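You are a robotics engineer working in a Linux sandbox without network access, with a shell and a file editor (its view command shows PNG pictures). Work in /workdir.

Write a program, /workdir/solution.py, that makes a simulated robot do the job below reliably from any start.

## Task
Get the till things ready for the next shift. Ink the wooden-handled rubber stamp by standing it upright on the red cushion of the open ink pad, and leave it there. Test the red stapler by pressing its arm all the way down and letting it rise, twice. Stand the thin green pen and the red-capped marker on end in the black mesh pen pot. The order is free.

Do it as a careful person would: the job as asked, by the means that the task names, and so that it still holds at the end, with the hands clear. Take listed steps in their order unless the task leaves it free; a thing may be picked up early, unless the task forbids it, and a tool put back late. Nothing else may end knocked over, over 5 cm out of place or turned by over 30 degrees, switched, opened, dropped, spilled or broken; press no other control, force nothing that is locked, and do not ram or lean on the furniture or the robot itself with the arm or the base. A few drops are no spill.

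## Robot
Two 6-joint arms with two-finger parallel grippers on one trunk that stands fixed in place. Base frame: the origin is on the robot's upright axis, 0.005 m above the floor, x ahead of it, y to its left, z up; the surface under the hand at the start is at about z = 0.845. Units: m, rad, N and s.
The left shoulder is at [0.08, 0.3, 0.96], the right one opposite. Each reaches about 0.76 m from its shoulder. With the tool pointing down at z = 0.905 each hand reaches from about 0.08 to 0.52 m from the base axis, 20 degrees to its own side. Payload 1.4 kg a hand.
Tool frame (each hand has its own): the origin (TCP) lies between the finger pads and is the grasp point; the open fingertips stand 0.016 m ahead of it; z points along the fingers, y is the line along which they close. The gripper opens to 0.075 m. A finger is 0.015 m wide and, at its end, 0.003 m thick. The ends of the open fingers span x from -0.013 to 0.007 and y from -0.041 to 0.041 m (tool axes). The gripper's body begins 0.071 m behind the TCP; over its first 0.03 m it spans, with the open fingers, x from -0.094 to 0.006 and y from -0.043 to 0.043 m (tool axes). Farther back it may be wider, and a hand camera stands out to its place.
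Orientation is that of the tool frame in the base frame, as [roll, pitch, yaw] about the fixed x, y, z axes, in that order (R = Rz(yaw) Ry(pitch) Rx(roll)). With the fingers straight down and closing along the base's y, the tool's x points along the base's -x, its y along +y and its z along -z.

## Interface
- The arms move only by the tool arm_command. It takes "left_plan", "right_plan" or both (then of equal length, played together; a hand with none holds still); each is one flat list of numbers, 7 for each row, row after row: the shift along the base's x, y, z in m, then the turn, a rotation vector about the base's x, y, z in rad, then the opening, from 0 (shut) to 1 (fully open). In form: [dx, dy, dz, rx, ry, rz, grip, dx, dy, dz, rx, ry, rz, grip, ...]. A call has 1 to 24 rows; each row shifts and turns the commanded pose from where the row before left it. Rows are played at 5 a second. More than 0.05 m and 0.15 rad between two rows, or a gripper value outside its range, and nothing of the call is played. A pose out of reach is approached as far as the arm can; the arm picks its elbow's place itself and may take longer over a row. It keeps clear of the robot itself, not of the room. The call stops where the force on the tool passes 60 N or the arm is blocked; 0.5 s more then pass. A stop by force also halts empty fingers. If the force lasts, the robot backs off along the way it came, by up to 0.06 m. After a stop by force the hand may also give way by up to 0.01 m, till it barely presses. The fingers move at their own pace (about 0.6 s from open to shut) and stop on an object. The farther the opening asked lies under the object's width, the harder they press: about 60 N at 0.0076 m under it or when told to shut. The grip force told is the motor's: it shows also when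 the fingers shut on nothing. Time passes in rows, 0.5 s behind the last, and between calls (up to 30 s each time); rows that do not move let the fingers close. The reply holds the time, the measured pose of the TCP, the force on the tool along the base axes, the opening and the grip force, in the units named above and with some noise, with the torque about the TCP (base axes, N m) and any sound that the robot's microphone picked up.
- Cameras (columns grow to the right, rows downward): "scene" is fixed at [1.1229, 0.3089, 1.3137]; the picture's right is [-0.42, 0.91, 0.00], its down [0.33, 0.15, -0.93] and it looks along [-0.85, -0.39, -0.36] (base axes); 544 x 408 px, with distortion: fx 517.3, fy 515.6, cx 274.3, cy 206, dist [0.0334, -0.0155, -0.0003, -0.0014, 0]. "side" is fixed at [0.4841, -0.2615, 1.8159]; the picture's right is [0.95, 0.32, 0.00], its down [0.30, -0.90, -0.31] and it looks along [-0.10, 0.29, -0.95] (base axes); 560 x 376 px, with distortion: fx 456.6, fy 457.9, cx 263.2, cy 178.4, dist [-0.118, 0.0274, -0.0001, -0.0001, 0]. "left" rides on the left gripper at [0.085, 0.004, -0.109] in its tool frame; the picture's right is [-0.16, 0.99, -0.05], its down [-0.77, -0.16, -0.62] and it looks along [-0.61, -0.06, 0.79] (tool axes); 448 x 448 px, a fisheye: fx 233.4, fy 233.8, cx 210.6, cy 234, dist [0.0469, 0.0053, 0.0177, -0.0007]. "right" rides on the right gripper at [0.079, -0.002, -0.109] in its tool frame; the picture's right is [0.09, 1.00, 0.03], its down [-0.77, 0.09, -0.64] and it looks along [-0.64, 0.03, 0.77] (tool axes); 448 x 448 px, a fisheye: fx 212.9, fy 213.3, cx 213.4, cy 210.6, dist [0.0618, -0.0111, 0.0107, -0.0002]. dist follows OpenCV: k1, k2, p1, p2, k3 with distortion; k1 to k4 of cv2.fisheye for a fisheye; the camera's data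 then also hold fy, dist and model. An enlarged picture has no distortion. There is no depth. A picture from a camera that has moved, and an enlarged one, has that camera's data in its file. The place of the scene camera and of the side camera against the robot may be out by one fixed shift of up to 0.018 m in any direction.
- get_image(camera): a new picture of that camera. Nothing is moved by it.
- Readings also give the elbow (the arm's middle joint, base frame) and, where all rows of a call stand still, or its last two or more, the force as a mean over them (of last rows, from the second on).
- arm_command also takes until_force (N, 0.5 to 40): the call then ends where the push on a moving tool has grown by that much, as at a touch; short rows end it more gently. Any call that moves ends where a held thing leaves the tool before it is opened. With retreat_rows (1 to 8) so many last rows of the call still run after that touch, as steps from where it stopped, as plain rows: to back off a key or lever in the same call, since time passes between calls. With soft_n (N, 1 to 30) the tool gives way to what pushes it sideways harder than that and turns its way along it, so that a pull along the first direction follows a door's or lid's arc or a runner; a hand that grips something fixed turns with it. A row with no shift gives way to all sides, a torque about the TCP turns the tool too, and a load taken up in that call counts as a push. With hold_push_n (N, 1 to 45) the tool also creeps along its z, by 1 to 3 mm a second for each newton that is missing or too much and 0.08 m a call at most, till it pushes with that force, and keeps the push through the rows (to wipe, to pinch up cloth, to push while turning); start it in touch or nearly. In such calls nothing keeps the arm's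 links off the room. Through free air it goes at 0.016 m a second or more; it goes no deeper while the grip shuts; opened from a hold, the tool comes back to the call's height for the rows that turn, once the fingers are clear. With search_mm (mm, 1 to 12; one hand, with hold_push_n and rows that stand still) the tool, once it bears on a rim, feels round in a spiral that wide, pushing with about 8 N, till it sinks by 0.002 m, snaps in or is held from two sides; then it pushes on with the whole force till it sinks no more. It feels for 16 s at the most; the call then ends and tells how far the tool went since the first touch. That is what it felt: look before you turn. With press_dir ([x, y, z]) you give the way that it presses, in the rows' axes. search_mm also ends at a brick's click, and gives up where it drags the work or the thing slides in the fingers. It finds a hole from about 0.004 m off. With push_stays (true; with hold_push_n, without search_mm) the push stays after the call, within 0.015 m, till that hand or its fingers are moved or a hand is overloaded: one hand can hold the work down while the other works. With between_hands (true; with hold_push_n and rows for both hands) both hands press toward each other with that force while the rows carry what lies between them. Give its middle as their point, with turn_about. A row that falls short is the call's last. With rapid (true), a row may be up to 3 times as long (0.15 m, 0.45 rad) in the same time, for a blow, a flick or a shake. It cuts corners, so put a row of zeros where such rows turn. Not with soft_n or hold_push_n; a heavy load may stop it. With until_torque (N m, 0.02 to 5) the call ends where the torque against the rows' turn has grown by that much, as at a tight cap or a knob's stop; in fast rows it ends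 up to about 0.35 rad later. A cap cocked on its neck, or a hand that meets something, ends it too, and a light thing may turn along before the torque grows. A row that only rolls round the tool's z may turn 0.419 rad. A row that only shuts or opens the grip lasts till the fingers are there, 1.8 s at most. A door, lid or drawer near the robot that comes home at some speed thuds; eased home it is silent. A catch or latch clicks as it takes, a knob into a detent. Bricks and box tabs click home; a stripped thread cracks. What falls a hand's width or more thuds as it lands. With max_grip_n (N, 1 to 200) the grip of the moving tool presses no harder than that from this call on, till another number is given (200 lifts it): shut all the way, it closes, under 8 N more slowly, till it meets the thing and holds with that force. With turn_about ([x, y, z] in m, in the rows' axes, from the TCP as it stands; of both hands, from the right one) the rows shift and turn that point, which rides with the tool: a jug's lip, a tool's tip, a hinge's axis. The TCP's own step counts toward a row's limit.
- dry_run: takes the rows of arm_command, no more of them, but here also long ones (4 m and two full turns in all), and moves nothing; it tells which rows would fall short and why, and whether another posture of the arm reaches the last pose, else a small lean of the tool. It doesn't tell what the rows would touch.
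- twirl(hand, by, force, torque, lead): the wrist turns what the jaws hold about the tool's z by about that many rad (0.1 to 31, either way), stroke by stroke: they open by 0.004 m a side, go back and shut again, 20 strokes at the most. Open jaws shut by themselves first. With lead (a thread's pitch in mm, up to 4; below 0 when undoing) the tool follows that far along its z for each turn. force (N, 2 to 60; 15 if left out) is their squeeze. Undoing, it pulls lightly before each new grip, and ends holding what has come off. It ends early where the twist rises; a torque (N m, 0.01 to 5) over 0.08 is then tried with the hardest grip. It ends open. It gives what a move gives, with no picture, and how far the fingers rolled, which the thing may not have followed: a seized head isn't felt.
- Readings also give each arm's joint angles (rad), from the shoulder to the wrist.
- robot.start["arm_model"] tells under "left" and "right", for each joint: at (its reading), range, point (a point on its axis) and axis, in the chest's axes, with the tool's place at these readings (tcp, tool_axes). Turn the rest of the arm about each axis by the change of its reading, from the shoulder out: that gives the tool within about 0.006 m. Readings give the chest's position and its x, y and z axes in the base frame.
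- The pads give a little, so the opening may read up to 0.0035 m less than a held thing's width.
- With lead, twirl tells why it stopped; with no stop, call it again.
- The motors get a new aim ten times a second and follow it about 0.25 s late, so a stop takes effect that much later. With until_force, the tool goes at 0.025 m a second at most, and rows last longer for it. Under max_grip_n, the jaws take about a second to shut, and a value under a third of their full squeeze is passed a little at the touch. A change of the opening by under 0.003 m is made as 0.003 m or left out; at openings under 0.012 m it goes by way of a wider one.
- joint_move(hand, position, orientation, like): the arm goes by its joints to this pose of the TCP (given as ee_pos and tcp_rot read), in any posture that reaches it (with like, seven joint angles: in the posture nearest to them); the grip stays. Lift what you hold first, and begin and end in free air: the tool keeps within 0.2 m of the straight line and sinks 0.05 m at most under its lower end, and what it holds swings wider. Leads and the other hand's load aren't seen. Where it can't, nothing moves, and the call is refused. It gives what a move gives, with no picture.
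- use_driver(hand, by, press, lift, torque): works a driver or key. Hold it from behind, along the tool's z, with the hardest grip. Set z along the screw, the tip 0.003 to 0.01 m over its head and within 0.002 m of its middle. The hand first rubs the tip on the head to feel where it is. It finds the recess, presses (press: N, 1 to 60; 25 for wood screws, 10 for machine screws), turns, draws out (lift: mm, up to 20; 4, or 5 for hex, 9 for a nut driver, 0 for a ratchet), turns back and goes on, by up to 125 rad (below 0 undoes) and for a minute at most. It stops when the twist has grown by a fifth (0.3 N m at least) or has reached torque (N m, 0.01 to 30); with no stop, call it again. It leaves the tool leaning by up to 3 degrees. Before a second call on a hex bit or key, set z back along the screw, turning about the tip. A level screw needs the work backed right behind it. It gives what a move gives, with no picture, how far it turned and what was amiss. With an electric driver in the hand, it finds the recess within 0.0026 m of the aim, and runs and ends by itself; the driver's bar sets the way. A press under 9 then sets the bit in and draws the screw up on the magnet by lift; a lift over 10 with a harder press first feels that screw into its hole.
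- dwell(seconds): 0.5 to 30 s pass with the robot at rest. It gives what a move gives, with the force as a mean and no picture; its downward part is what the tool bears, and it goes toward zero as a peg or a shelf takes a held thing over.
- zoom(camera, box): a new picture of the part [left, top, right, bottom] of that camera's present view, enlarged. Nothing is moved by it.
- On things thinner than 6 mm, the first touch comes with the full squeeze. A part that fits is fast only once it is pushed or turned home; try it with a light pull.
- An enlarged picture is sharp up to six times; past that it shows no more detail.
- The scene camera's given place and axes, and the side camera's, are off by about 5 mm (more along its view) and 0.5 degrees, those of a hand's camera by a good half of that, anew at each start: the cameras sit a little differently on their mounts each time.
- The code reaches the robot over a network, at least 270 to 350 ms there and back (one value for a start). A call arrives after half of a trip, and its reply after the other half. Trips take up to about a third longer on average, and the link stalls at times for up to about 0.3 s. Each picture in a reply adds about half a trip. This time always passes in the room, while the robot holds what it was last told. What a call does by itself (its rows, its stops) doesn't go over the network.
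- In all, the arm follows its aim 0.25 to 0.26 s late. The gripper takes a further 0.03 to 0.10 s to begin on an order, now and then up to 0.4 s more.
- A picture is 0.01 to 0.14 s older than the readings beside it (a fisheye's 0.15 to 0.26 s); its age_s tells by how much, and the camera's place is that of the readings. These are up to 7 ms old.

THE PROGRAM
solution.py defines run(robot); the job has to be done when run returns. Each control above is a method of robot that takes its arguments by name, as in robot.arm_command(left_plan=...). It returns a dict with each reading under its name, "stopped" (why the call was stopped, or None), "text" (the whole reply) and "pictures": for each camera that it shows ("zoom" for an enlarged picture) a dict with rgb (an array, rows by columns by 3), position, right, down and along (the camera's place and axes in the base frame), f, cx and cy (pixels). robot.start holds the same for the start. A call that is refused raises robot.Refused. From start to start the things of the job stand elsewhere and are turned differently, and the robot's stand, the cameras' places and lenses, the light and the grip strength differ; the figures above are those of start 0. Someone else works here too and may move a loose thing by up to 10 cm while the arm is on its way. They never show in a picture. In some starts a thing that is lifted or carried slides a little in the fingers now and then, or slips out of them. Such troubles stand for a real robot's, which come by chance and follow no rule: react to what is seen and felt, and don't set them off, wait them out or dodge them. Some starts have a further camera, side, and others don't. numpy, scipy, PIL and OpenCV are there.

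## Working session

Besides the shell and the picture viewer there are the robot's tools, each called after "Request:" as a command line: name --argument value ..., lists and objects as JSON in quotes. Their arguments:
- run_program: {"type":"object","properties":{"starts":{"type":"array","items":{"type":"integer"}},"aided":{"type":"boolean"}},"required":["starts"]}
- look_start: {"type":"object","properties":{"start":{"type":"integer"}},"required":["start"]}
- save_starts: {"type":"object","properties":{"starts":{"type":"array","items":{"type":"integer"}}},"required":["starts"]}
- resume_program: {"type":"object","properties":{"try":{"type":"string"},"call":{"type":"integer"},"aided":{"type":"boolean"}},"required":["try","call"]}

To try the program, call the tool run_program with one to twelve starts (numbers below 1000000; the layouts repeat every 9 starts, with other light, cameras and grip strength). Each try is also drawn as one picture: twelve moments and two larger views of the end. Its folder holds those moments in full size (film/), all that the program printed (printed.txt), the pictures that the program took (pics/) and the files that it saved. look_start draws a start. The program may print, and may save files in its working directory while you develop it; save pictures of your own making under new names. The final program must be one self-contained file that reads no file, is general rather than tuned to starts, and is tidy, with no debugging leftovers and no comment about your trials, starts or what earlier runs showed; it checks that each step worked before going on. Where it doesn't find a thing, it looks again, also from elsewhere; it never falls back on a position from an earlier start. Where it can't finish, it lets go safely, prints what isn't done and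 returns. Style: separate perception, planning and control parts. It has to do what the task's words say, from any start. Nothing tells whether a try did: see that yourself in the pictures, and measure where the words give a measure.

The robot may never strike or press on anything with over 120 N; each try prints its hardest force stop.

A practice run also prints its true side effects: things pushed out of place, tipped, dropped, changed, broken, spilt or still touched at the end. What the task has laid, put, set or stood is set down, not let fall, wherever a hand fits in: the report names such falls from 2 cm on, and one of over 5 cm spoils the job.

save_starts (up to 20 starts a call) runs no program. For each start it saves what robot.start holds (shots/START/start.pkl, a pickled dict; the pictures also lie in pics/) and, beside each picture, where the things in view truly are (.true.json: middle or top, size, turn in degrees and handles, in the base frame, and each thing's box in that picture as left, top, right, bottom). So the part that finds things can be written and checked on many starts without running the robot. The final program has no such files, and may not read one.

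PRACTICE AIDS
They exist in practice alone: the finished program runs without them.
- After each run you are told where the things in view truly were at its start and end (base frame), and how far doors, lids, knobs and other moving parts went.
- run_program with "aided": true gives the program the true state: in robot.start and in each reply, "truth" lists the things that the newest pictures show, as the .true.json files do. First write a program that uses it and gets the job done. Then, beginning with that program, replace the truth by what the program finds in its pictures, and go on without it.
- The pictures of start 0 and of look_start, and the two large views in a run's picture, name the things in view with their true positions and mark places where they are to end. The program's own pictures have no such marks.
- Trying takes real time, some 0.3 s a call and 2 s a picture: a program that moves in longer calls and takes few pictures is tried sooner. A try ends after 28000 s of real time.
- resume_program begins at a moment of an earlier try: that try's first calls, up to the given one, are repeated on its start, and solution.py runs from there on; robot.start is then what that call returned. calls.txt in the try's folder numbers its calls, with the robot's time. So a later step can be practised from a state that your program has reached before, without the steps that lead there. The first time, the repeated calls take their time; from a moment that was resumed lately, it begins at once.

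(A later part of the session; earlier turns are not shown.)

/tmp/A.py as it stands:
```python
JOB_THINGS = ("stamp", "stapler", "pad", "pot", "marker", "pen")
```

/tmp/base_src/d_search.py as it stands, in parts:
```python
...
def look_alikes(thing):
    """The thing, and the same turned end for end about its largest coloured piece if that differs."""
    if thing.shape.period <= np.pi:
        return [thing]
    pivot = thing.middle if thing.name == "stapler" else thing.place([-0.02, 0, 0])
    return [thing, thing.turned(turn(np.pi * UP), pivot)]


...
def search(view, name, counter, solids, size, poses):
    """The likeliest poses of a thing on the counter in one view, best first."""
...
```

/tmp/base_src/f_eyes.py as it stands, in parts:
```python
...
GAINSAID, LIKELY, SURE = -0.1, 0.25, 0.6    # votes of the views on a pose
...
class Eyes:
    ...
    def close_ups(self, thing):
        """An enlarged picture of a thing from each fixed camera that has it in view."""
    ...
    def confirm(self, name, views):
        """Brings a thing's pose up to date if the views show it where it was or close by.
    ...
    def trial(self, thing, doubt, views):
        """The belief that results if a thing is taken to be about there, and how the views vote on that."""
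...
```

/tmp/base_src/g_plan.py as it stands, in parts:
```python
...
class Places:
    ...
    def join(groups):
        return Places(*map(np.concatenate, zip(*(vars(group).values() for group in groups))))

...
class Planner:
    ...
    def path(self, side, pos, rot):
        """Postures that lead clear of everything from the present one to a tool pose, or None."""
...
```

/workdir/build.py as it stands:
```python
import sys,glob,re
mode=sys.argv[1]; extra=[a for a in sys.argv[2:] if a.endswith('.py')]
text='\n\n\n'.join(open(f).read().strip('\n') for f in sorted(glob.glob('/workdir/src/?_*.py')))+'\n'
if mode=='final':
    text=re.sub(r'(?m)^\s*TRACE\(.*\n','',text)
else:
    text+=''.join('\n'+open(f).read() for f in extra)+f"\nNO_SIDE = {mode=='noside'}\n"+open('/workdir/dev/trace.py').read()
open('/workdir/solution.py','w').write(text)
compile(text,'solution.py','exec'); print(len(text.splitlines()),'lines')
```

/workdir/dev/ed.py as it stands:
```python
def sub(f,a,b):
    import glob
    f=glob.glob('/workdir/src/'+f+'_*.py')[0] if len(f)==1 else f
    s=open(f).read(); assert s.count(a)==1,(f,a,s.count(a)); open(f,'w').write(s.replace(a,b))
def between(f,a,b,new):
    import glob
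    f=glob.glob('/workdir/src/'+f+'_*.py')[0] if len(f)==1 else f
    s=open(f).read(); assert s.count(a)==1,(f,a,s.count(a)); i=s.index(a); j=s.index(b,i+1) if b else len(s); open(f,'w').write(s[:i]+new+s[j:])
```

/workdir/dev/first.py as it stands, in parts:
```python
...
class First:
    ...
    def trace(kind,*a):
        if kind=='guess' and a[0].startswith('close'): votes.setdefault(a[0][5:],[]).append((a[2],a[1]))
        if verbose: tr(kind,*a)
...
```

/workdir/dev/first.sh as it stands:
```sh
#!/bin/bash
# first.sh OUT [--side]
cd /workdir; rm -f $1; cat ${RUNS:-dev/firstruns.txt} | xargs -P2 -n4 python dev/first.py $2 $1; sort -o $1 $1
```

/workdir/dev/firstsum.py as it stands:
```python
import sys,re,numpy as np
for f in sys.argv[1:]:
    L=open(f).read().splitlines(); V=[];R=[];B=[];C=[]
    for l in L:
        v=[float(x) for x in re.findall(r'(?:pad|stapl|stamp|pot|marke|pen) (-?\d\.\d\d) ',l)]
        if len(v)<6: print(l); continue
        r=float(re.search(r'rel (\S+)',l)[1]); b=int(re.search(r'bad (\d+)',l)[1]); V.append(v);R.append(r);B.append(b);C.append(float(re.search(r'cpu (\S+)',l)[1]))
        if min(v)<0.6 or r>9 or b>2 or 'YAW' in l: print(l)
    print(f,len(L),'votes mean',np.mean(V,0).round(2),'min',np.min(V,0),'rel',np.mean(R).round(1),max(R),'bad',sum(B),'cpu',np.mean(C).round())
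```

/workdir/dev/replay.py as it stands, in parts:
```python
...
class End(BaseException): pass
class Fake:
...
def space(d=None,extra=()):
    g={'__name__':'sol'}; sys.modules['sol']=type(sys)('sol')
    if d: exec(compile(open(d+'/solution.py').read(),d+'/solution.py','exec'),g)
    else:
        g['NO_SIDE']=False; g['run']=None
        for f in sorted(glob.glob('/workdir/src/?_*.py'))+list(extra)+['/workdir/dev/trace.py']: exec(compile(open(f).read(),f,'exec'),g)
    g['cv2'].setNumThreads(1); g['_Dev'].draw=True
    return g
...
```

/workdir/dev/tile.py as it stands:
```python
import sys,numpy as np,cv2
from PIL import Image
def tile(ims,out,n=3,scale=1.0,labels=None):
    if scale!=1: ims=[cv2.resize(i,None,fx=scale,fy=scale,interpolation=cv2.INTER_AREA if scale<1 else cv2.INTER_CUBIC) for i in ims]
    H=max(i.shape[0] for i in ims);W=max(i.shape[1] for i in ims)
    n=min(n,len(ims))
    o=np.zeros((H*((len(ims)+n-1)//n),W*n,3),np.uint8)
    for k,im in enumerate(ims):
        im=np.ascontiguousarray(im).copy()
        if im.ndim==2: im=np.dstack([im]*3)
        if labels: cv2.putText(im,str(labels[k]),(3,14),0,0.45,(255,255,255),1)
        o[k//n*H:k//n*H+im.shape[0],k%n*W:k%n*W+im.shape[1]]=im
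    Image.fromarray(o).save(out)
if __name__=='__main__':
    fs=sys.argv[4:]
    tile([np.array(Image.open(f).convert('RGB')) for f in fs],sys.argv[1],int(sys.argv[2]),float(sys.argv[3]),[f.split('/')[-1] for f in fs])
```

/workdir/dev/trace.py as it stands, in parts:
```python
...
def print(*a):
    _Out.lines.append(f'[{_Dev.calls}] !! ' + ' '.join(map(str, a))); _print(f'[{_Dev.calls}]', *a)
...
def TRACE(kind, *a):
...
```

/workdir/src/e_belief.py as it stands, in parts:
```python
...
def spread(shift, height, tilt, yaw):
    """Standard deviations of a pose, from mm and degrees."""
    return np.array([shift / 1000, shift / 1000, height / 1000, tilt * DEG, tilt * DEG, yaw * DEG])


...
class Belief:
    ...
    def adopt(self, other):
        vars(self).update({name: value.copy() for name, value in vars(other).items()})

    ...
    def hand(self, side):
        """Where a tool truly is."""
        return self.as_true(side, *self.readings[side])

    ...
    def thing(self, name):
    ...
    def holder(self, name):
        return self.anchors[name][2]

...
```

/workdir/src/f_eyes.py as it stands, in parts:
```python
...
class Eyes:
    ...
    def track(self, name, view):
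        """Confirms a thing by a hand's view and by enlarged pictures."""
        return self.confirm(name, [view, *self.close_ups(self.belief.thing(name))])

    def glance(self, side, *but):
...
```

```bash
cat /tmp/bash_jobs.1000/3acbf9a76e89/stdout; cut -c1-200 /tmp/hA.txt
```

```text
6:_NAME = {'stamp': 'rubber stamp', 'pad': 'ink pad_top', 'pen': 'pen', 'marker': 'marker pen', 'pot': 'pen pot', 'stapler': 'stapler'}
014_start13      pad 1.72  2 | stapl 1.31  1 | stamp 0.89  4 | pot 1.31  8 | marke 1.28  8 | pen 1.08 46 YAW-180 | rel 34.8 st 0.927 L4 cpu 45 bad 0 
014_start7       pad 1.73 11 | stapl 1.45 11 | stamp 0.86 10 YAW-6 | pot 1.55 10 | marke 1.45 10 | pen 1.16 11 | rel 2.0 st 0.940 L7 cpu 35 bad 0 
015_start22      pad 1.61  4 | stapl 1.46  7 | stamp 0.47  5 | pot 1.43  6 | marke 0.95  7 | pen 0.99  7 | rel 2.1 st 0.935 L4 cpu 41 bad 0 
025_start105     pad 1.51  2 | stapl 1.10 15 | stamp 1.18  4 | pot 1.60  7 | marke 0.96  6 | pen 0.87  3 | rel 11.4 st 0.986 L6 cpu 39 bad 1 pad/r
/tmp/h0.txt 16 votes mean [1.59 1.22 0.95 1.39 1.29 1.08] min [1.12 0.95 0.47 0.95 0.95 0.83] rel 8.0 34.8 bad 5 cpu 42.0
014_start7       stamp 0.84 16 YAW-7 | stapl 1.73 14 | pad 1.37 18 | pot 1.55 17 | marke 1.49 15 | pen 1.14 16 | rel 2.3 st 0.935 L7 cpu 36 bad 1 pad/l
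015_start22      stamp 0.85  6 YAW8 | stapl 1.73  9 | pad 1.57  6 | pot 1.24  5 | marke 0.99  5 | pen 1.08  6 | rel 2.7 st 0.936 L4 cpu 40 bad 0 
018_start33      stamp 0.54  6 | stapl 1.60  9 | pad 1.35  4 | pot 1.18  8 | marke 1.09  9 | pen 1.18  9 | rel 3.5 st 1.020 L6 cpu 59 bad 0 
019_start40      stamp 0.61  2 YAW-5 | stapl 1.55  7 | pad 1.59  2 | pot 0.96  1 | marke 1.08  3 | pen 1.05  4 | rel 4.1 st 0.947 L4 cpu 41 bad 0 
025_start102     stamp 1.06  7 | stapl 1.22  5 | pad 1.41  7 | pot 1.06 10 | marke 1.15 10 | pen 1.03  9 | rel 9.2 st 0.981 L3 cpu 39 bad 1 stapl/l
025_start105     stamp 1.30 11 | stapl 1.22  2 | pad 1.14 11 | pot 1.54 15 | marke 0.96 14 | pen 1.12 12 | rel 10.1 st 0.983 L6 cpu 38 bad 0 
026_start11019   stamp 0.93  5 | stapl 1.12 11 | pad 1.68  5 | pot 1.24  7 | marke 1.04  5 | pen 0.86  7 | rel 11.2 st 1.000 L3 cpu 42 bad 1 stapl/r
/tmp/hA.txt 16 votes mean [0.97 1.56 1.38 1.34 1.24 1.12] min [0.54 1.12 1.1  0.96 0.96 0.83] rel 5.6 11.2 bad 5 cpu 40.0
014_start13      stapl 1.71  3 | stamp 0.52  4 | pad 1.37  3 | pot 1.48  4 | marke 1.31  4 | pen 1.14  9 | rel 6.0 st 0.912 L4 cpu 44 bad 0 
014_start7       stapl 1.73 14 | stamp 0.80 17 YAW-6 | pad 1.35 19 | pot 1.54 17 | marke 1.50 16 | pen 1.12 16 | rel 2.7 st 0.933 L7 cpu 47 bad 0 
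015_start22      stapl 1.79 11 | stamp 0.72  7 YAW8 | pad 1.56  8 | pot 1.28  8 | marke 0.92  8 | pen 1.05  9 | rel 2.8 st 0.932 L4 cpu 44 bad 0 
018_start33      stapl 1.63  8 | stamp 0.58  9 | pad 1.11 13 | pot 1.22 12 | marke 1.29 13 | pen 1.41 12 | rel 5.3 st 1.008 L6 cpu 40 bad 2 stamp/r pad/l
019_start40      stapl 1.74  5 | stamp 0.46  4 | pad 1.36  4 | pot 0.89  5 | marke 0.89  7 | pen 0.93  7 | rel 3.3 st 0.933 L4 cpu 44 bad 0 
019_start47      stapl 1.63  7 | stamp 0.53 10 | pad 1.29 12 | pot 1.25 12 | marke 1.22 12 | pen 1.11  9 | rel 5.9 st 0.998 L2 cpu 62 bad 0 
025_start102     stapl 1.70  6 | stamp 0.75  7 | pad 0.92  3 | pot 0.98  2 | marke 0.83  5 | pen 0.62 43 YAW179 | rel 33.7 st 1.005 L3 cpu 52 bad 0 
025_start105     stapl 1.63  4 | stamp 0.51 14 | pad 1.21 10 | pot 0.90  9 | marke 0.52 11 | pen 0.61 12 | rel 10.7 st 0.994 L6 cpu 73 bad 2 stamp/l pen/l
026_start11019   stapl 1.79  1 | stamp 0.42 11 | pad 1.00 12 | pot 1.14  8 | marke 1.08  3 | pen 0.86  4 | rel 6.6 st 1.012 L3 cpu 52 bad 3 stamp/l pad/l pad/r
026_start6014    stapl 1.72  7 | stamp 0.56 10 | pad 1.22 12 | pot 1.24 11 | marke 1.00 13 | pen 1.11 11 | rel 4.8 st 0.982 L2 cpu 49 bad 0 
027_start210     stapl 1.10  7 | stamp 0.58  9 | pad 1.22 10 | pot 1.20 10 | marke 1.34  5 | pen 0.71  8 | rel 11.2 st 1.003 L3 cpu 52 bad 0 
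/tmp/hB.txt 16 votes mean [1.69 0.7  1.26 1.28 1.15 1.04] min [1.1  0.42 0.92 0.89 0.52 0.61] rel 7.0 33.7 bad 7 cpu 48.0
014_start13      stamp 0.98  5 | stapl 1.74  6 | pad 1.65  3 | pot 1.48  7 | marke 1.33  8 | pen 1.13 12 | rel 6.4 st 0.922 L4 cpu 38 bad 0 
014_start7       stamp 0.84 16 YAW-7 | stapl 1.73 14 | pad 1.37 18 | pot 1.55 17 | marke 1.49 15 | pen 1.14 16 | rel 2.3 st 0.935 L7 cpu 36 bad 1 pad/l
015_start22      stamp 0.85  6 YAW8 | stapl 1.73  9 | pad 1.57  6 | pot 1.24  5 | marke 0.99  5 | pen 1.08  6 | rel 2.7 st 0.936 L4 cpu 40 bad 0 
018_start33      stamp 0.54  6 | stapl 1.60  9 | pad 1.35  4 | pot 1.18  8 | marke 1.09  9 | pen 1.18  9 | rel 3.5 st 1.020 L6 cpu 59 bad 0 
018_start36      stamp 1.14  7 | stapl 1.60  5 | pad 1.10  9 | pot 1.59  6 | marke 1.56  6 | pen 1.34  6 | rel 4.4 st 1.032 L0 cpu 37 bad 0 
018_start37      stamp 0.92  7 | stapl 1.82  9 | pad 1.65  9 | pot 1.44  7 | marke 1.14 13 | pen 1.02 10 | rel 4.3 st 0.999 L1 cpu 37 bad 0 
018_start38      stamp 1.11  9 | stapl 1.66  7 | pad 1.36  8 | pot 1.46  9 | marke 1.57  9 | pen 1.21  8 | rel 4.9 st 1.012 L2 cpu 40 bad 0 
019_start40      stamp 0.61  2 YAW-5 | stapl 1.55  7 | pad 1.59  2 | pot 0.96  1 | marke 1.08  3 | pen 1.05  4 | rel 4.1 st 0.947 L4 cpu 41 bad 0 
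019_start47      stamp 0.95 14 | stapl 1.54  8 | pad 1.11 16 | pot 1.25 15 | marke 1.29 15 | pen 1.15 11 | rel 7.3 st 0.997 L2 cpu 52 bad 1 pad/l
025_start102     stamp 1.06  7 | stapl 1.22  5 | pad 1.41  7 | pot 1.06 10 | marke 1.15 10 | pen 1.03  9 | rel 9.2 st 0.981 L3 cpu 39 bad 1 stapl/l
025_start105     stamp 1.30 11 | stapl 1.22  2 | pad 1.14 11 | pot 1.54 15 | marke 0.96 14 | pen 1.12 12 | rel 10.1 st 0.983 L6 cpu 38 bad 0 
026_start11019   stamp 0.93  5 | stapl 1.12 11 | pad 1.68  5 | pot 1.24  7 | marke 1.04  5 | pen 0.86  7 | rel 11.2 st 1.000 L3 cpu 42 bad 1 stapl/r
026_start6014    stamp 1.28  2 | stapl 1.53  2 | pad 1.46  4 | pot 1.29  2 | marke 1.33  3 | pen 1.36  1 | rel 4.2 st 0.997 L2 cpu 32 bad 0 
027_start207     stamp 1.08 10 | stapl 1.31  7 | pad 1.22 14 | pot 1.43  8 | marke 1.09  7 | pen 1.34  9 | rel 5.6 st 1.043 L0 cpu 41 bad 1 pad/l
027_start210     stamp 1.00  3 | stapl 1.74  4 | pad 1.27  4 | pot 1.25  4 | marke 1.47  3 | pen 0.83  1 | rel 4.6 st 1.041 L3 cpu 40 bad 0 
029_start305     stamp 0.90  4 | stapl 1.80  4 | pad 1.19  7 | pot 1.51  3 | marke 1.26  2 | pen 1.13  4 | rel 4.2 st 0.924 L8 cpu 34 bad 0 
```

```bash
cd /workdir && PAT=' pen' timeout 250 python dev/first.py --v - runs/014_start13 | grep -B1 "guess.*pen" | cut -c1-200; python - <<'EOF'
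import glob,re,numpy as np
out=[]
for f in sorted(glob.glob('/workdir/runs/02[5-9]_*/trace.txt')):
    cur=[]
    for l in list(open(f))+['[']:
        m=re.search(r'guess close(pen|marker|stapler) \[(.*?)\] (\S+) vote (\S+)',l)
        if m: cur.append((m[1],float(m[3]),float(m[4])))
        elif l.startswith('[') and cur:
            for n in ('pen','marker','stapler'):
                c=[x for x in cur if x[0]==n]
                if not c: continue
                b=max(c,key=lambda x:x[2]); o=[x[2] for x in c if np.cos(np.radians(x[1]-b[1]))<0]
                if o: out.append((n,round(b[2]-max(o),2),b[2],f.split('/')[3]))
            cur=[]
for n in ('pen','marker','stapler'): print(sorted(o[1:] for o in out if o[0]==n)[:12])
EOF
```

```text
    fit #8 ri pen s0.75 v1.00 z2.3 vote 0.25 size 1.009 err [-0.9  9.7  7.7] yaw -1.0
   guess pen [ 0.439 -0.159  0.864] -84 vote 0.81
--
    fit #8 ri pen s0.76 v1.00 z2.3 vote 0.26 size 0.998 err [-3.6 46.1  7.3] yaw -179.8
   guess pen [ 0.434 -0.119  0.864] 96 vote 0.78
--
    fit #8 ri pen s0.79 v1.00 z2.6 vote 0.29 size 0.994 err [-3.5 45.5  7.2] yaw 179.9
   guess pen [ 0.439 -0.117  0.864] 89 vote 0.80
--
    fit #8 ri pen s0.74 v1.00 z2.2 vote 0.24 size 1.013 err [-1.1 11.5  7.9] yaw -1.4
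   guess pen [ 0.439 -0.157  0.864] -91 vote 0.80
    fit #6 sc pen s0.83 v0.79 z0.5 vote 0.26 size 1.008 err [-1.  10.2  7.7] yaw -0.9
   guess closepen [ 0.444 -0.151  0.863] -86 vote 1.06
    fit #6 sc pen s0.92 v0.68 z0.5 vote 0.28 size 0.996 err [-3.5 45.6  7.2] yaw -180.0
   guess closepen [ 0.442 -0.116  0.862] 95 vote 1.08
    fit #6 sc pen s0.84 v0.80 z0.5 vote 0.27 size 1.011 err [-1.2 11.7  7.8] yaw -1.2
   guess closepen [ 0.444 -0.149  0.863] -86 vote 1.07
    fit #6 sc pen s0.90 v0.70 z0.5 vote 0.28 size 0.999 err [-3.7 46.1  7.3] yaw -179.6
   guess closepen [ 0.441 -0.115  0.862] 95 vote 1.06
[(0.2, 1.04, '027_start202'), (0.26, 1.01, '027_start204'), (0.3, 0.96, '027_start208'), (0.3, 1.4, '025_start103'), (0.32, 1.36, '027_start209'), (0.32, 1.82, '026_start2010'), (0.32, 1.95, '026_start7015'), (0.33, 1.12, '027_start205'), (0.33, 1.14, '027_start201'), (0.38, 1.17, '027_start203'), (0.38, 1.89, '025_start107'), (0.39, 1.68, '029_start304')]
[(0.05, -0.11, '027_start208'), (0.11, -0.06, '027_start208'), (0.13, 0.11, '027_start205'), (0.72, 0.87, '027_start207'), (0.83, 0.93, '027_start204'), (0.86, 1.22, '027_start212'), (0.91, 1.1, '027_start206'), (0.92, 1.18, '027_start211'), (0.99, 1.31, '027_start203'), (1.02, 1.25, '027_start204'), (1.04, 1.21, '025_start108'), (1.07, 1.1, '027_start211')]
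[(0.74, 1.23, '027_start206'), (1.23, 1.39, '027_start202'), (1.57, 1.72, '026_start6014'), (1.64, 2.13, '026_start8016'), (1.66, 2.35, '025_start100'), (1.69, 2.2, '026_start9017'), (1.93, 1.95, '025_start106'), (2.06, 2.28, '026_start11019'), (2.07, 2.14, '026_start7015'), (2.12, 2.39, '026_start12020'), (2.18, 2.05, '026_start10018'), (2.29, 2.33, '025_start107')]
```

View /workdir/dev/v/r.png

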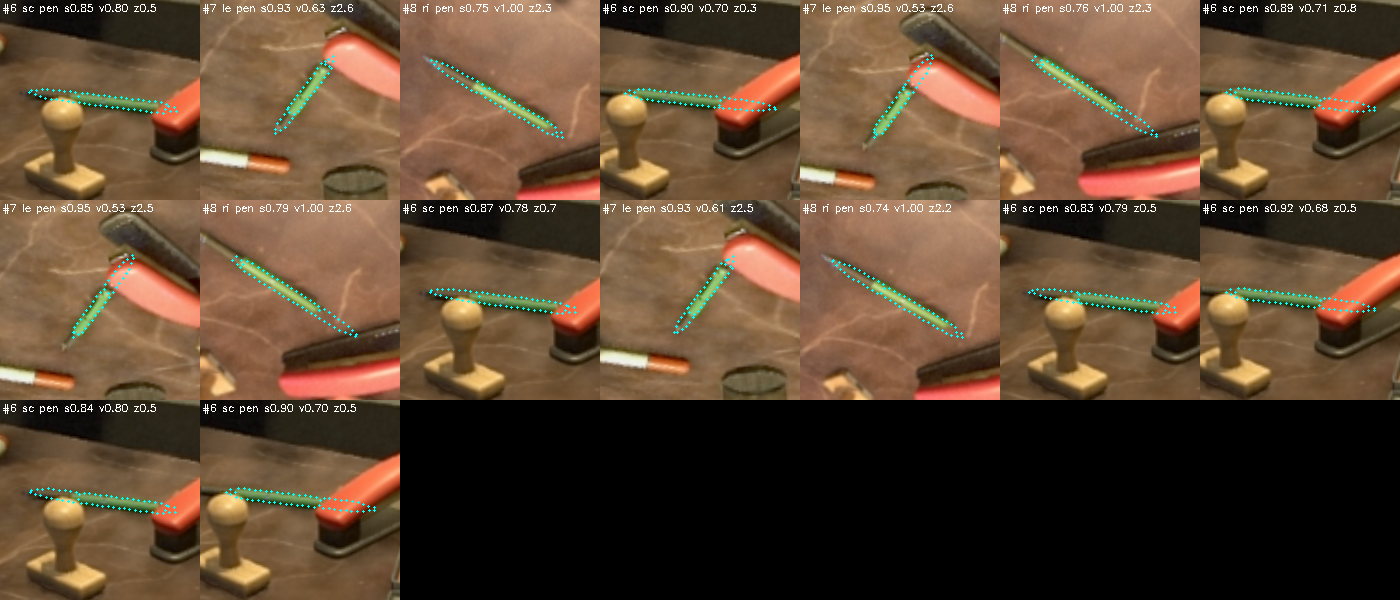

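```bash
cd /workdir && cat > dev/flip.py <<'EOF'
import sys; sys.path.insert(0,'/workdir/dev')
from replay import *
import io,contextlib
for d in sys.argv[1:]:
    g=space(d); g['_Dev'].draw=False; out=[]
    def track(self,name,view):
        views=[view,*self.close_ups(self.belief.thing(name))]
        vote=self.confirm(name,views)
        if name=='pen' and self.belief.holder(name): raise End()
        if name=='pen':
            (_,a),(_,b)=(self.trial(p,g['spread'](4,.3,.3,1),views) for p in g['look_alikes'](self.belief.thing(name)))
            out.append(f"h{(self.belief.hand(view.camera)[0][2]-self.belief.counter)*1000:.0f}: {a:.2f} d{a-b:.2f}")
        return vote
    g['Eyes'].track=track
    with contextlib.redirect_stdout(io.StringIO()):
        try: g['run'](Fake(d))
        except End as e: pass
    print(d[5:],' | '.join(out),flush=True)
EOF
ls -d runs/027_* runs/029_* | xargs -P2 -n1 python dev/flip.py
```

```text
027_start201 h117: 0.77 d0.25 | h64: 0.78 d0.24 | h42: 0.77 d0.25 | h16: 0.73 d0.18
027_start202 h105: 0.73 d0.21 | h61: 0.73 d0.22 | h39: 0.65 d0.20 | h12: 0.43 d0.07
027_start204 h114: 0.62 d0.15 | h63: 0.43 d0.13 | h39: 0.37 d0.13 | h15: 0.20 d0.23
027_start203 h112: 0.52 d0.18 | h58: 0.55 d0.17 | h40: 0.52 d0.18 | h13: 0.34 d0.17
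027_start205 h107: 0.38 d-0.01 | h57: 0.37 d0.00 | h35: 0.39 d0.01 | h14: 0.62 d0.13
027_start206 h105: 0.64 d0.22 | h60: 0.55 d0.18 | h38: 0.52 d0.20 | h18: 0.44 d0.18
027_start207 h106: 0.78 d0.17 | h58: 0.78 d0.16 | h41: 0.77 d0.15 | h15: 0.79 d0.15
027_start208 h113: 0.73 d0.18 | h59: 0.72 d0.18 | h41: 0.70 d0.15 | h10: 0.65 d0.12
027_start209 h108: 0.73 d0.19 | h61: 0.74 d0.21 | h38: 0.73 d0.21 | h12: 0.71 d0.15
027_start210 h116: 0.53 d0.17 | h60: 0.57 d0.17 | h34: 0.54 d0.16 | h12: 0.54 d0.16
027_start211 h106: 0.60 d0.20 | h59: 0.63 d0.21 | h39: 0.64 d0.20 | h13: 0.58 d0.11
027_start212 h106: 0.54 d0.09 | h61: 0.56 d0.15 | h41: 0.47 d0.11 | h12: 0.31 d0.13
029_start304 h112: 1.15 d0.34 | h56: 1.19 d0.38 | h39: 1.13 d0.34 | h19: 1.16 d0.35
029_start305 h113: 0.59 d0.17 | h61: 0.52 d0.16 | h39: 0.44 d0.20 | h16: 0.19 d0.13
```

```bash
cd /workdir && cat > dev/p.py <<'EOF'
from ed import *
sub('f','''        return self.confirm(name, [view, *self.close_ups(self.belief.thing(name))])
''','''        views = [view, *self.close_ups(self.belief.thing(name))]
        vote = self.confirm(name, views)
        if name == "pen" and not self.belief.holder(name):      # From afar, its two ends are easily mixed up.
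            (_, this_way), (belief, other_way) = (self.trial(pen, spread(4, 0.3, 0.3, 1), views)
                                                  for pen in look_alikes(self.belief.thing(name)))
            TRACE("ends", this_way, other_way)
            if other_way > max(this_way + 0.07, LIKELY):
                self.belief.adopt(belief)
                return other_way
        return vote
''')
EOF
(cd dev && python p.py); dev/first.sh /tmp/first1.txt; EXTRA=/tmp/A.py dev/first.sh /tmp/first1A.txt; python dev/firstsum.py /tmp/first1.txt /tmp/first1A.txt | cut -c1-200
```

```text
Still running in the background as job /tmp/bash_jobs.1000/dba8f197c4d7 (pid 11575).
```

```bash
cd /workdir; ls /tmp/bash_jobs.1000/dba8f197c4d7; cat /tmp/bash_jobs.1000/dba8f197c4d7/std*; wc -l /tmp/first1*.txt; grep -n "other_way" src/f_*.py; pgrep -fc dev/first.py
```

```text
pid
stderr
stdout
waiter
  62 /tmp/first1.txt
   8 /tmp/first1A.txt
  70 total
131:            (_, this_way), (belief, other_way) = (self.trial(pen, spread(4, 0.3, 0.3, 1), views)
133:            TRACE("ends", this_way, other_way)
134:            if other_way > max(this_way + 0.07, LIKELY):
136:                return other_way
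3
```

```bash
cd /workdir && cat /tmp/bash_jobs.1000/dba8f197c4d7/std*; grep -n "JOB_THINGS" src/*.py
```

```text
014_start13      pad 1.72  2 | stapl 1.31  1 | stamp 0.89  4 | pot 1.31  8 | marke 1.28  8 | pen 1.08 46 YAW-180 | rel 34.8 st 0.927 L4 cpu 49 bad 0 
014_start7       pad 1.73 11 | stapl 1.45 11 | stamp 0.86 10 YAW-6 | pot 1.55 10 | marke 1.45 10 | pen 1.16 11 | rel 2.0 st 0.940 L7 cpu 37 bad 0 
015_start22      pad 1.61  4 | stapl 1.46  7 | stamp 0.47  5 | pot 1.43  6 | marke 0.95  7 | pen 0.99  7 | rel 2.1 st 0.935 L4 cpu 42 bad 0 
019_start44      pad 1.83  3 | stapl 1.65  9 | stamp 0.83  4 YAW-5 | pot 1.63  6 | marke 1.55  6 | pen 1.06  6 | rel 5.5 st 0.937 L8 cpu 37 bad 0 
025_start105     pad 1.51  2 | stapl 1.10 15 | stamp 1.18  4 | pot 1.60  7 | marke 0.96  6 | pen 0.87  3 | rel 11.4 st 0.986 L6 cpu 39 bad 1 pad/r
026_start7015    pad 1.63  6 | stapl 0.96 16 | stamp 1.03  5 | pot 1.26  6 | marke 0.79  7 | pen 0.94  7 | rel 9.3 st 0.904 L4 cpu 33 bad 0 
/tmp/first1.txt 62 votes mean [1.69 1.32 1.09 1.4  1.35 1.11] min [1.12 0.95 0.47 0.95 0.79 0.78] rel 5.8 34.8 bad 10 cpu 39.0
014_start7       stamp 0.84 16 YAW-7 | stapl 1.73 14 | pad 1.37 18 | pot 1.55 17 | marke 1.49 15 | pen 1.14 16 | rel 2.3 st 0.935 L7 cpu 35 bad 1 pad/l
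015_start22      stamp 0.85  6 YAW8 | stapl 1.73  9 | pad 1.57  6 | pot 1.24  5 | marke 0.99  5 | pen 1.08  6 | rel 2.7 st 0.936 L4 cpu 40 bad 0 
018_start33      stamp 0.54  6 | stapl 1.60  9 | pad 1.35  4 | pot 1.18  8 | marke 1.09  9 | pen 1.18  9 | rel 3.5 st 1.020 L6 cpu 56 bad 0 
019_start40      stamp 0.61  2 YAW-5 | stapl 1.55  7 | pad 1.59  2 | pot 0.96  1 | marke 1.08  3 | pen 1.05  4 | rel 4.1 st 0.947 L4 cpu 40 bad 0 
025_start102     stamp 1.06  7 | stapl 1.22  5 | pad 1.41  7 | pot 1.06 10 | marke 1.15 10 | pen 1.03  9 | rel 9.2 st 0.981 L3 cpu 38 bad 1 stapl/l
025_start105     stamp 1.30 11 | stapl 1.22  2 | pad 1.14 11 | pot 1.54 15 | marke 0.96 14 | pen 1.12 12 | rel 10.1 st 0.983 L6 cpu 40 bad 0 
026_start10018   stamp 1.12  3 | stapl 1.57  8 | pad 1.35  6 | pot 1.22  5 | marke 0.95  4 | pen 0.83  5 | rel 9.1 st 0.979 L1 cpu 55 bad 0 
026_start11019   stamp 0.93  5 | stapl 1.12 11 | pad 1.68  5 | pot 1.24  7 | marke 1.04  5 | pen 0.86  7 | rel 11.2 st 1.000 L3 cpu 42 bad 1 stapl/r
/tmp/first1A.txt 62 votes mean [1.07 1.61 1.54 1.37 1.29 1.17] min [0.54 1.06 1.1  0.96 0.87 0.83] rel 4.8 11.2 bad 12 cpu 38.0
src/f_eyes.py:6:JOB_THINGS = ("pad", "stapler", "stamp", "pot", "marker", "pen")
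src/i_job.py:48:        missing = list(JOB_THINGS)
```

```bash
cd /workdir && sed -i 's/^JOB_THINGS = .*/JOB_THINGS = ("stamp", "stapler", "pad", "pot", "marker", "pen")/' src/f_eyes.py && python build.py noside && awk 'length>120' src/*.py | wc -l
```

```text
1995 lines
0
```

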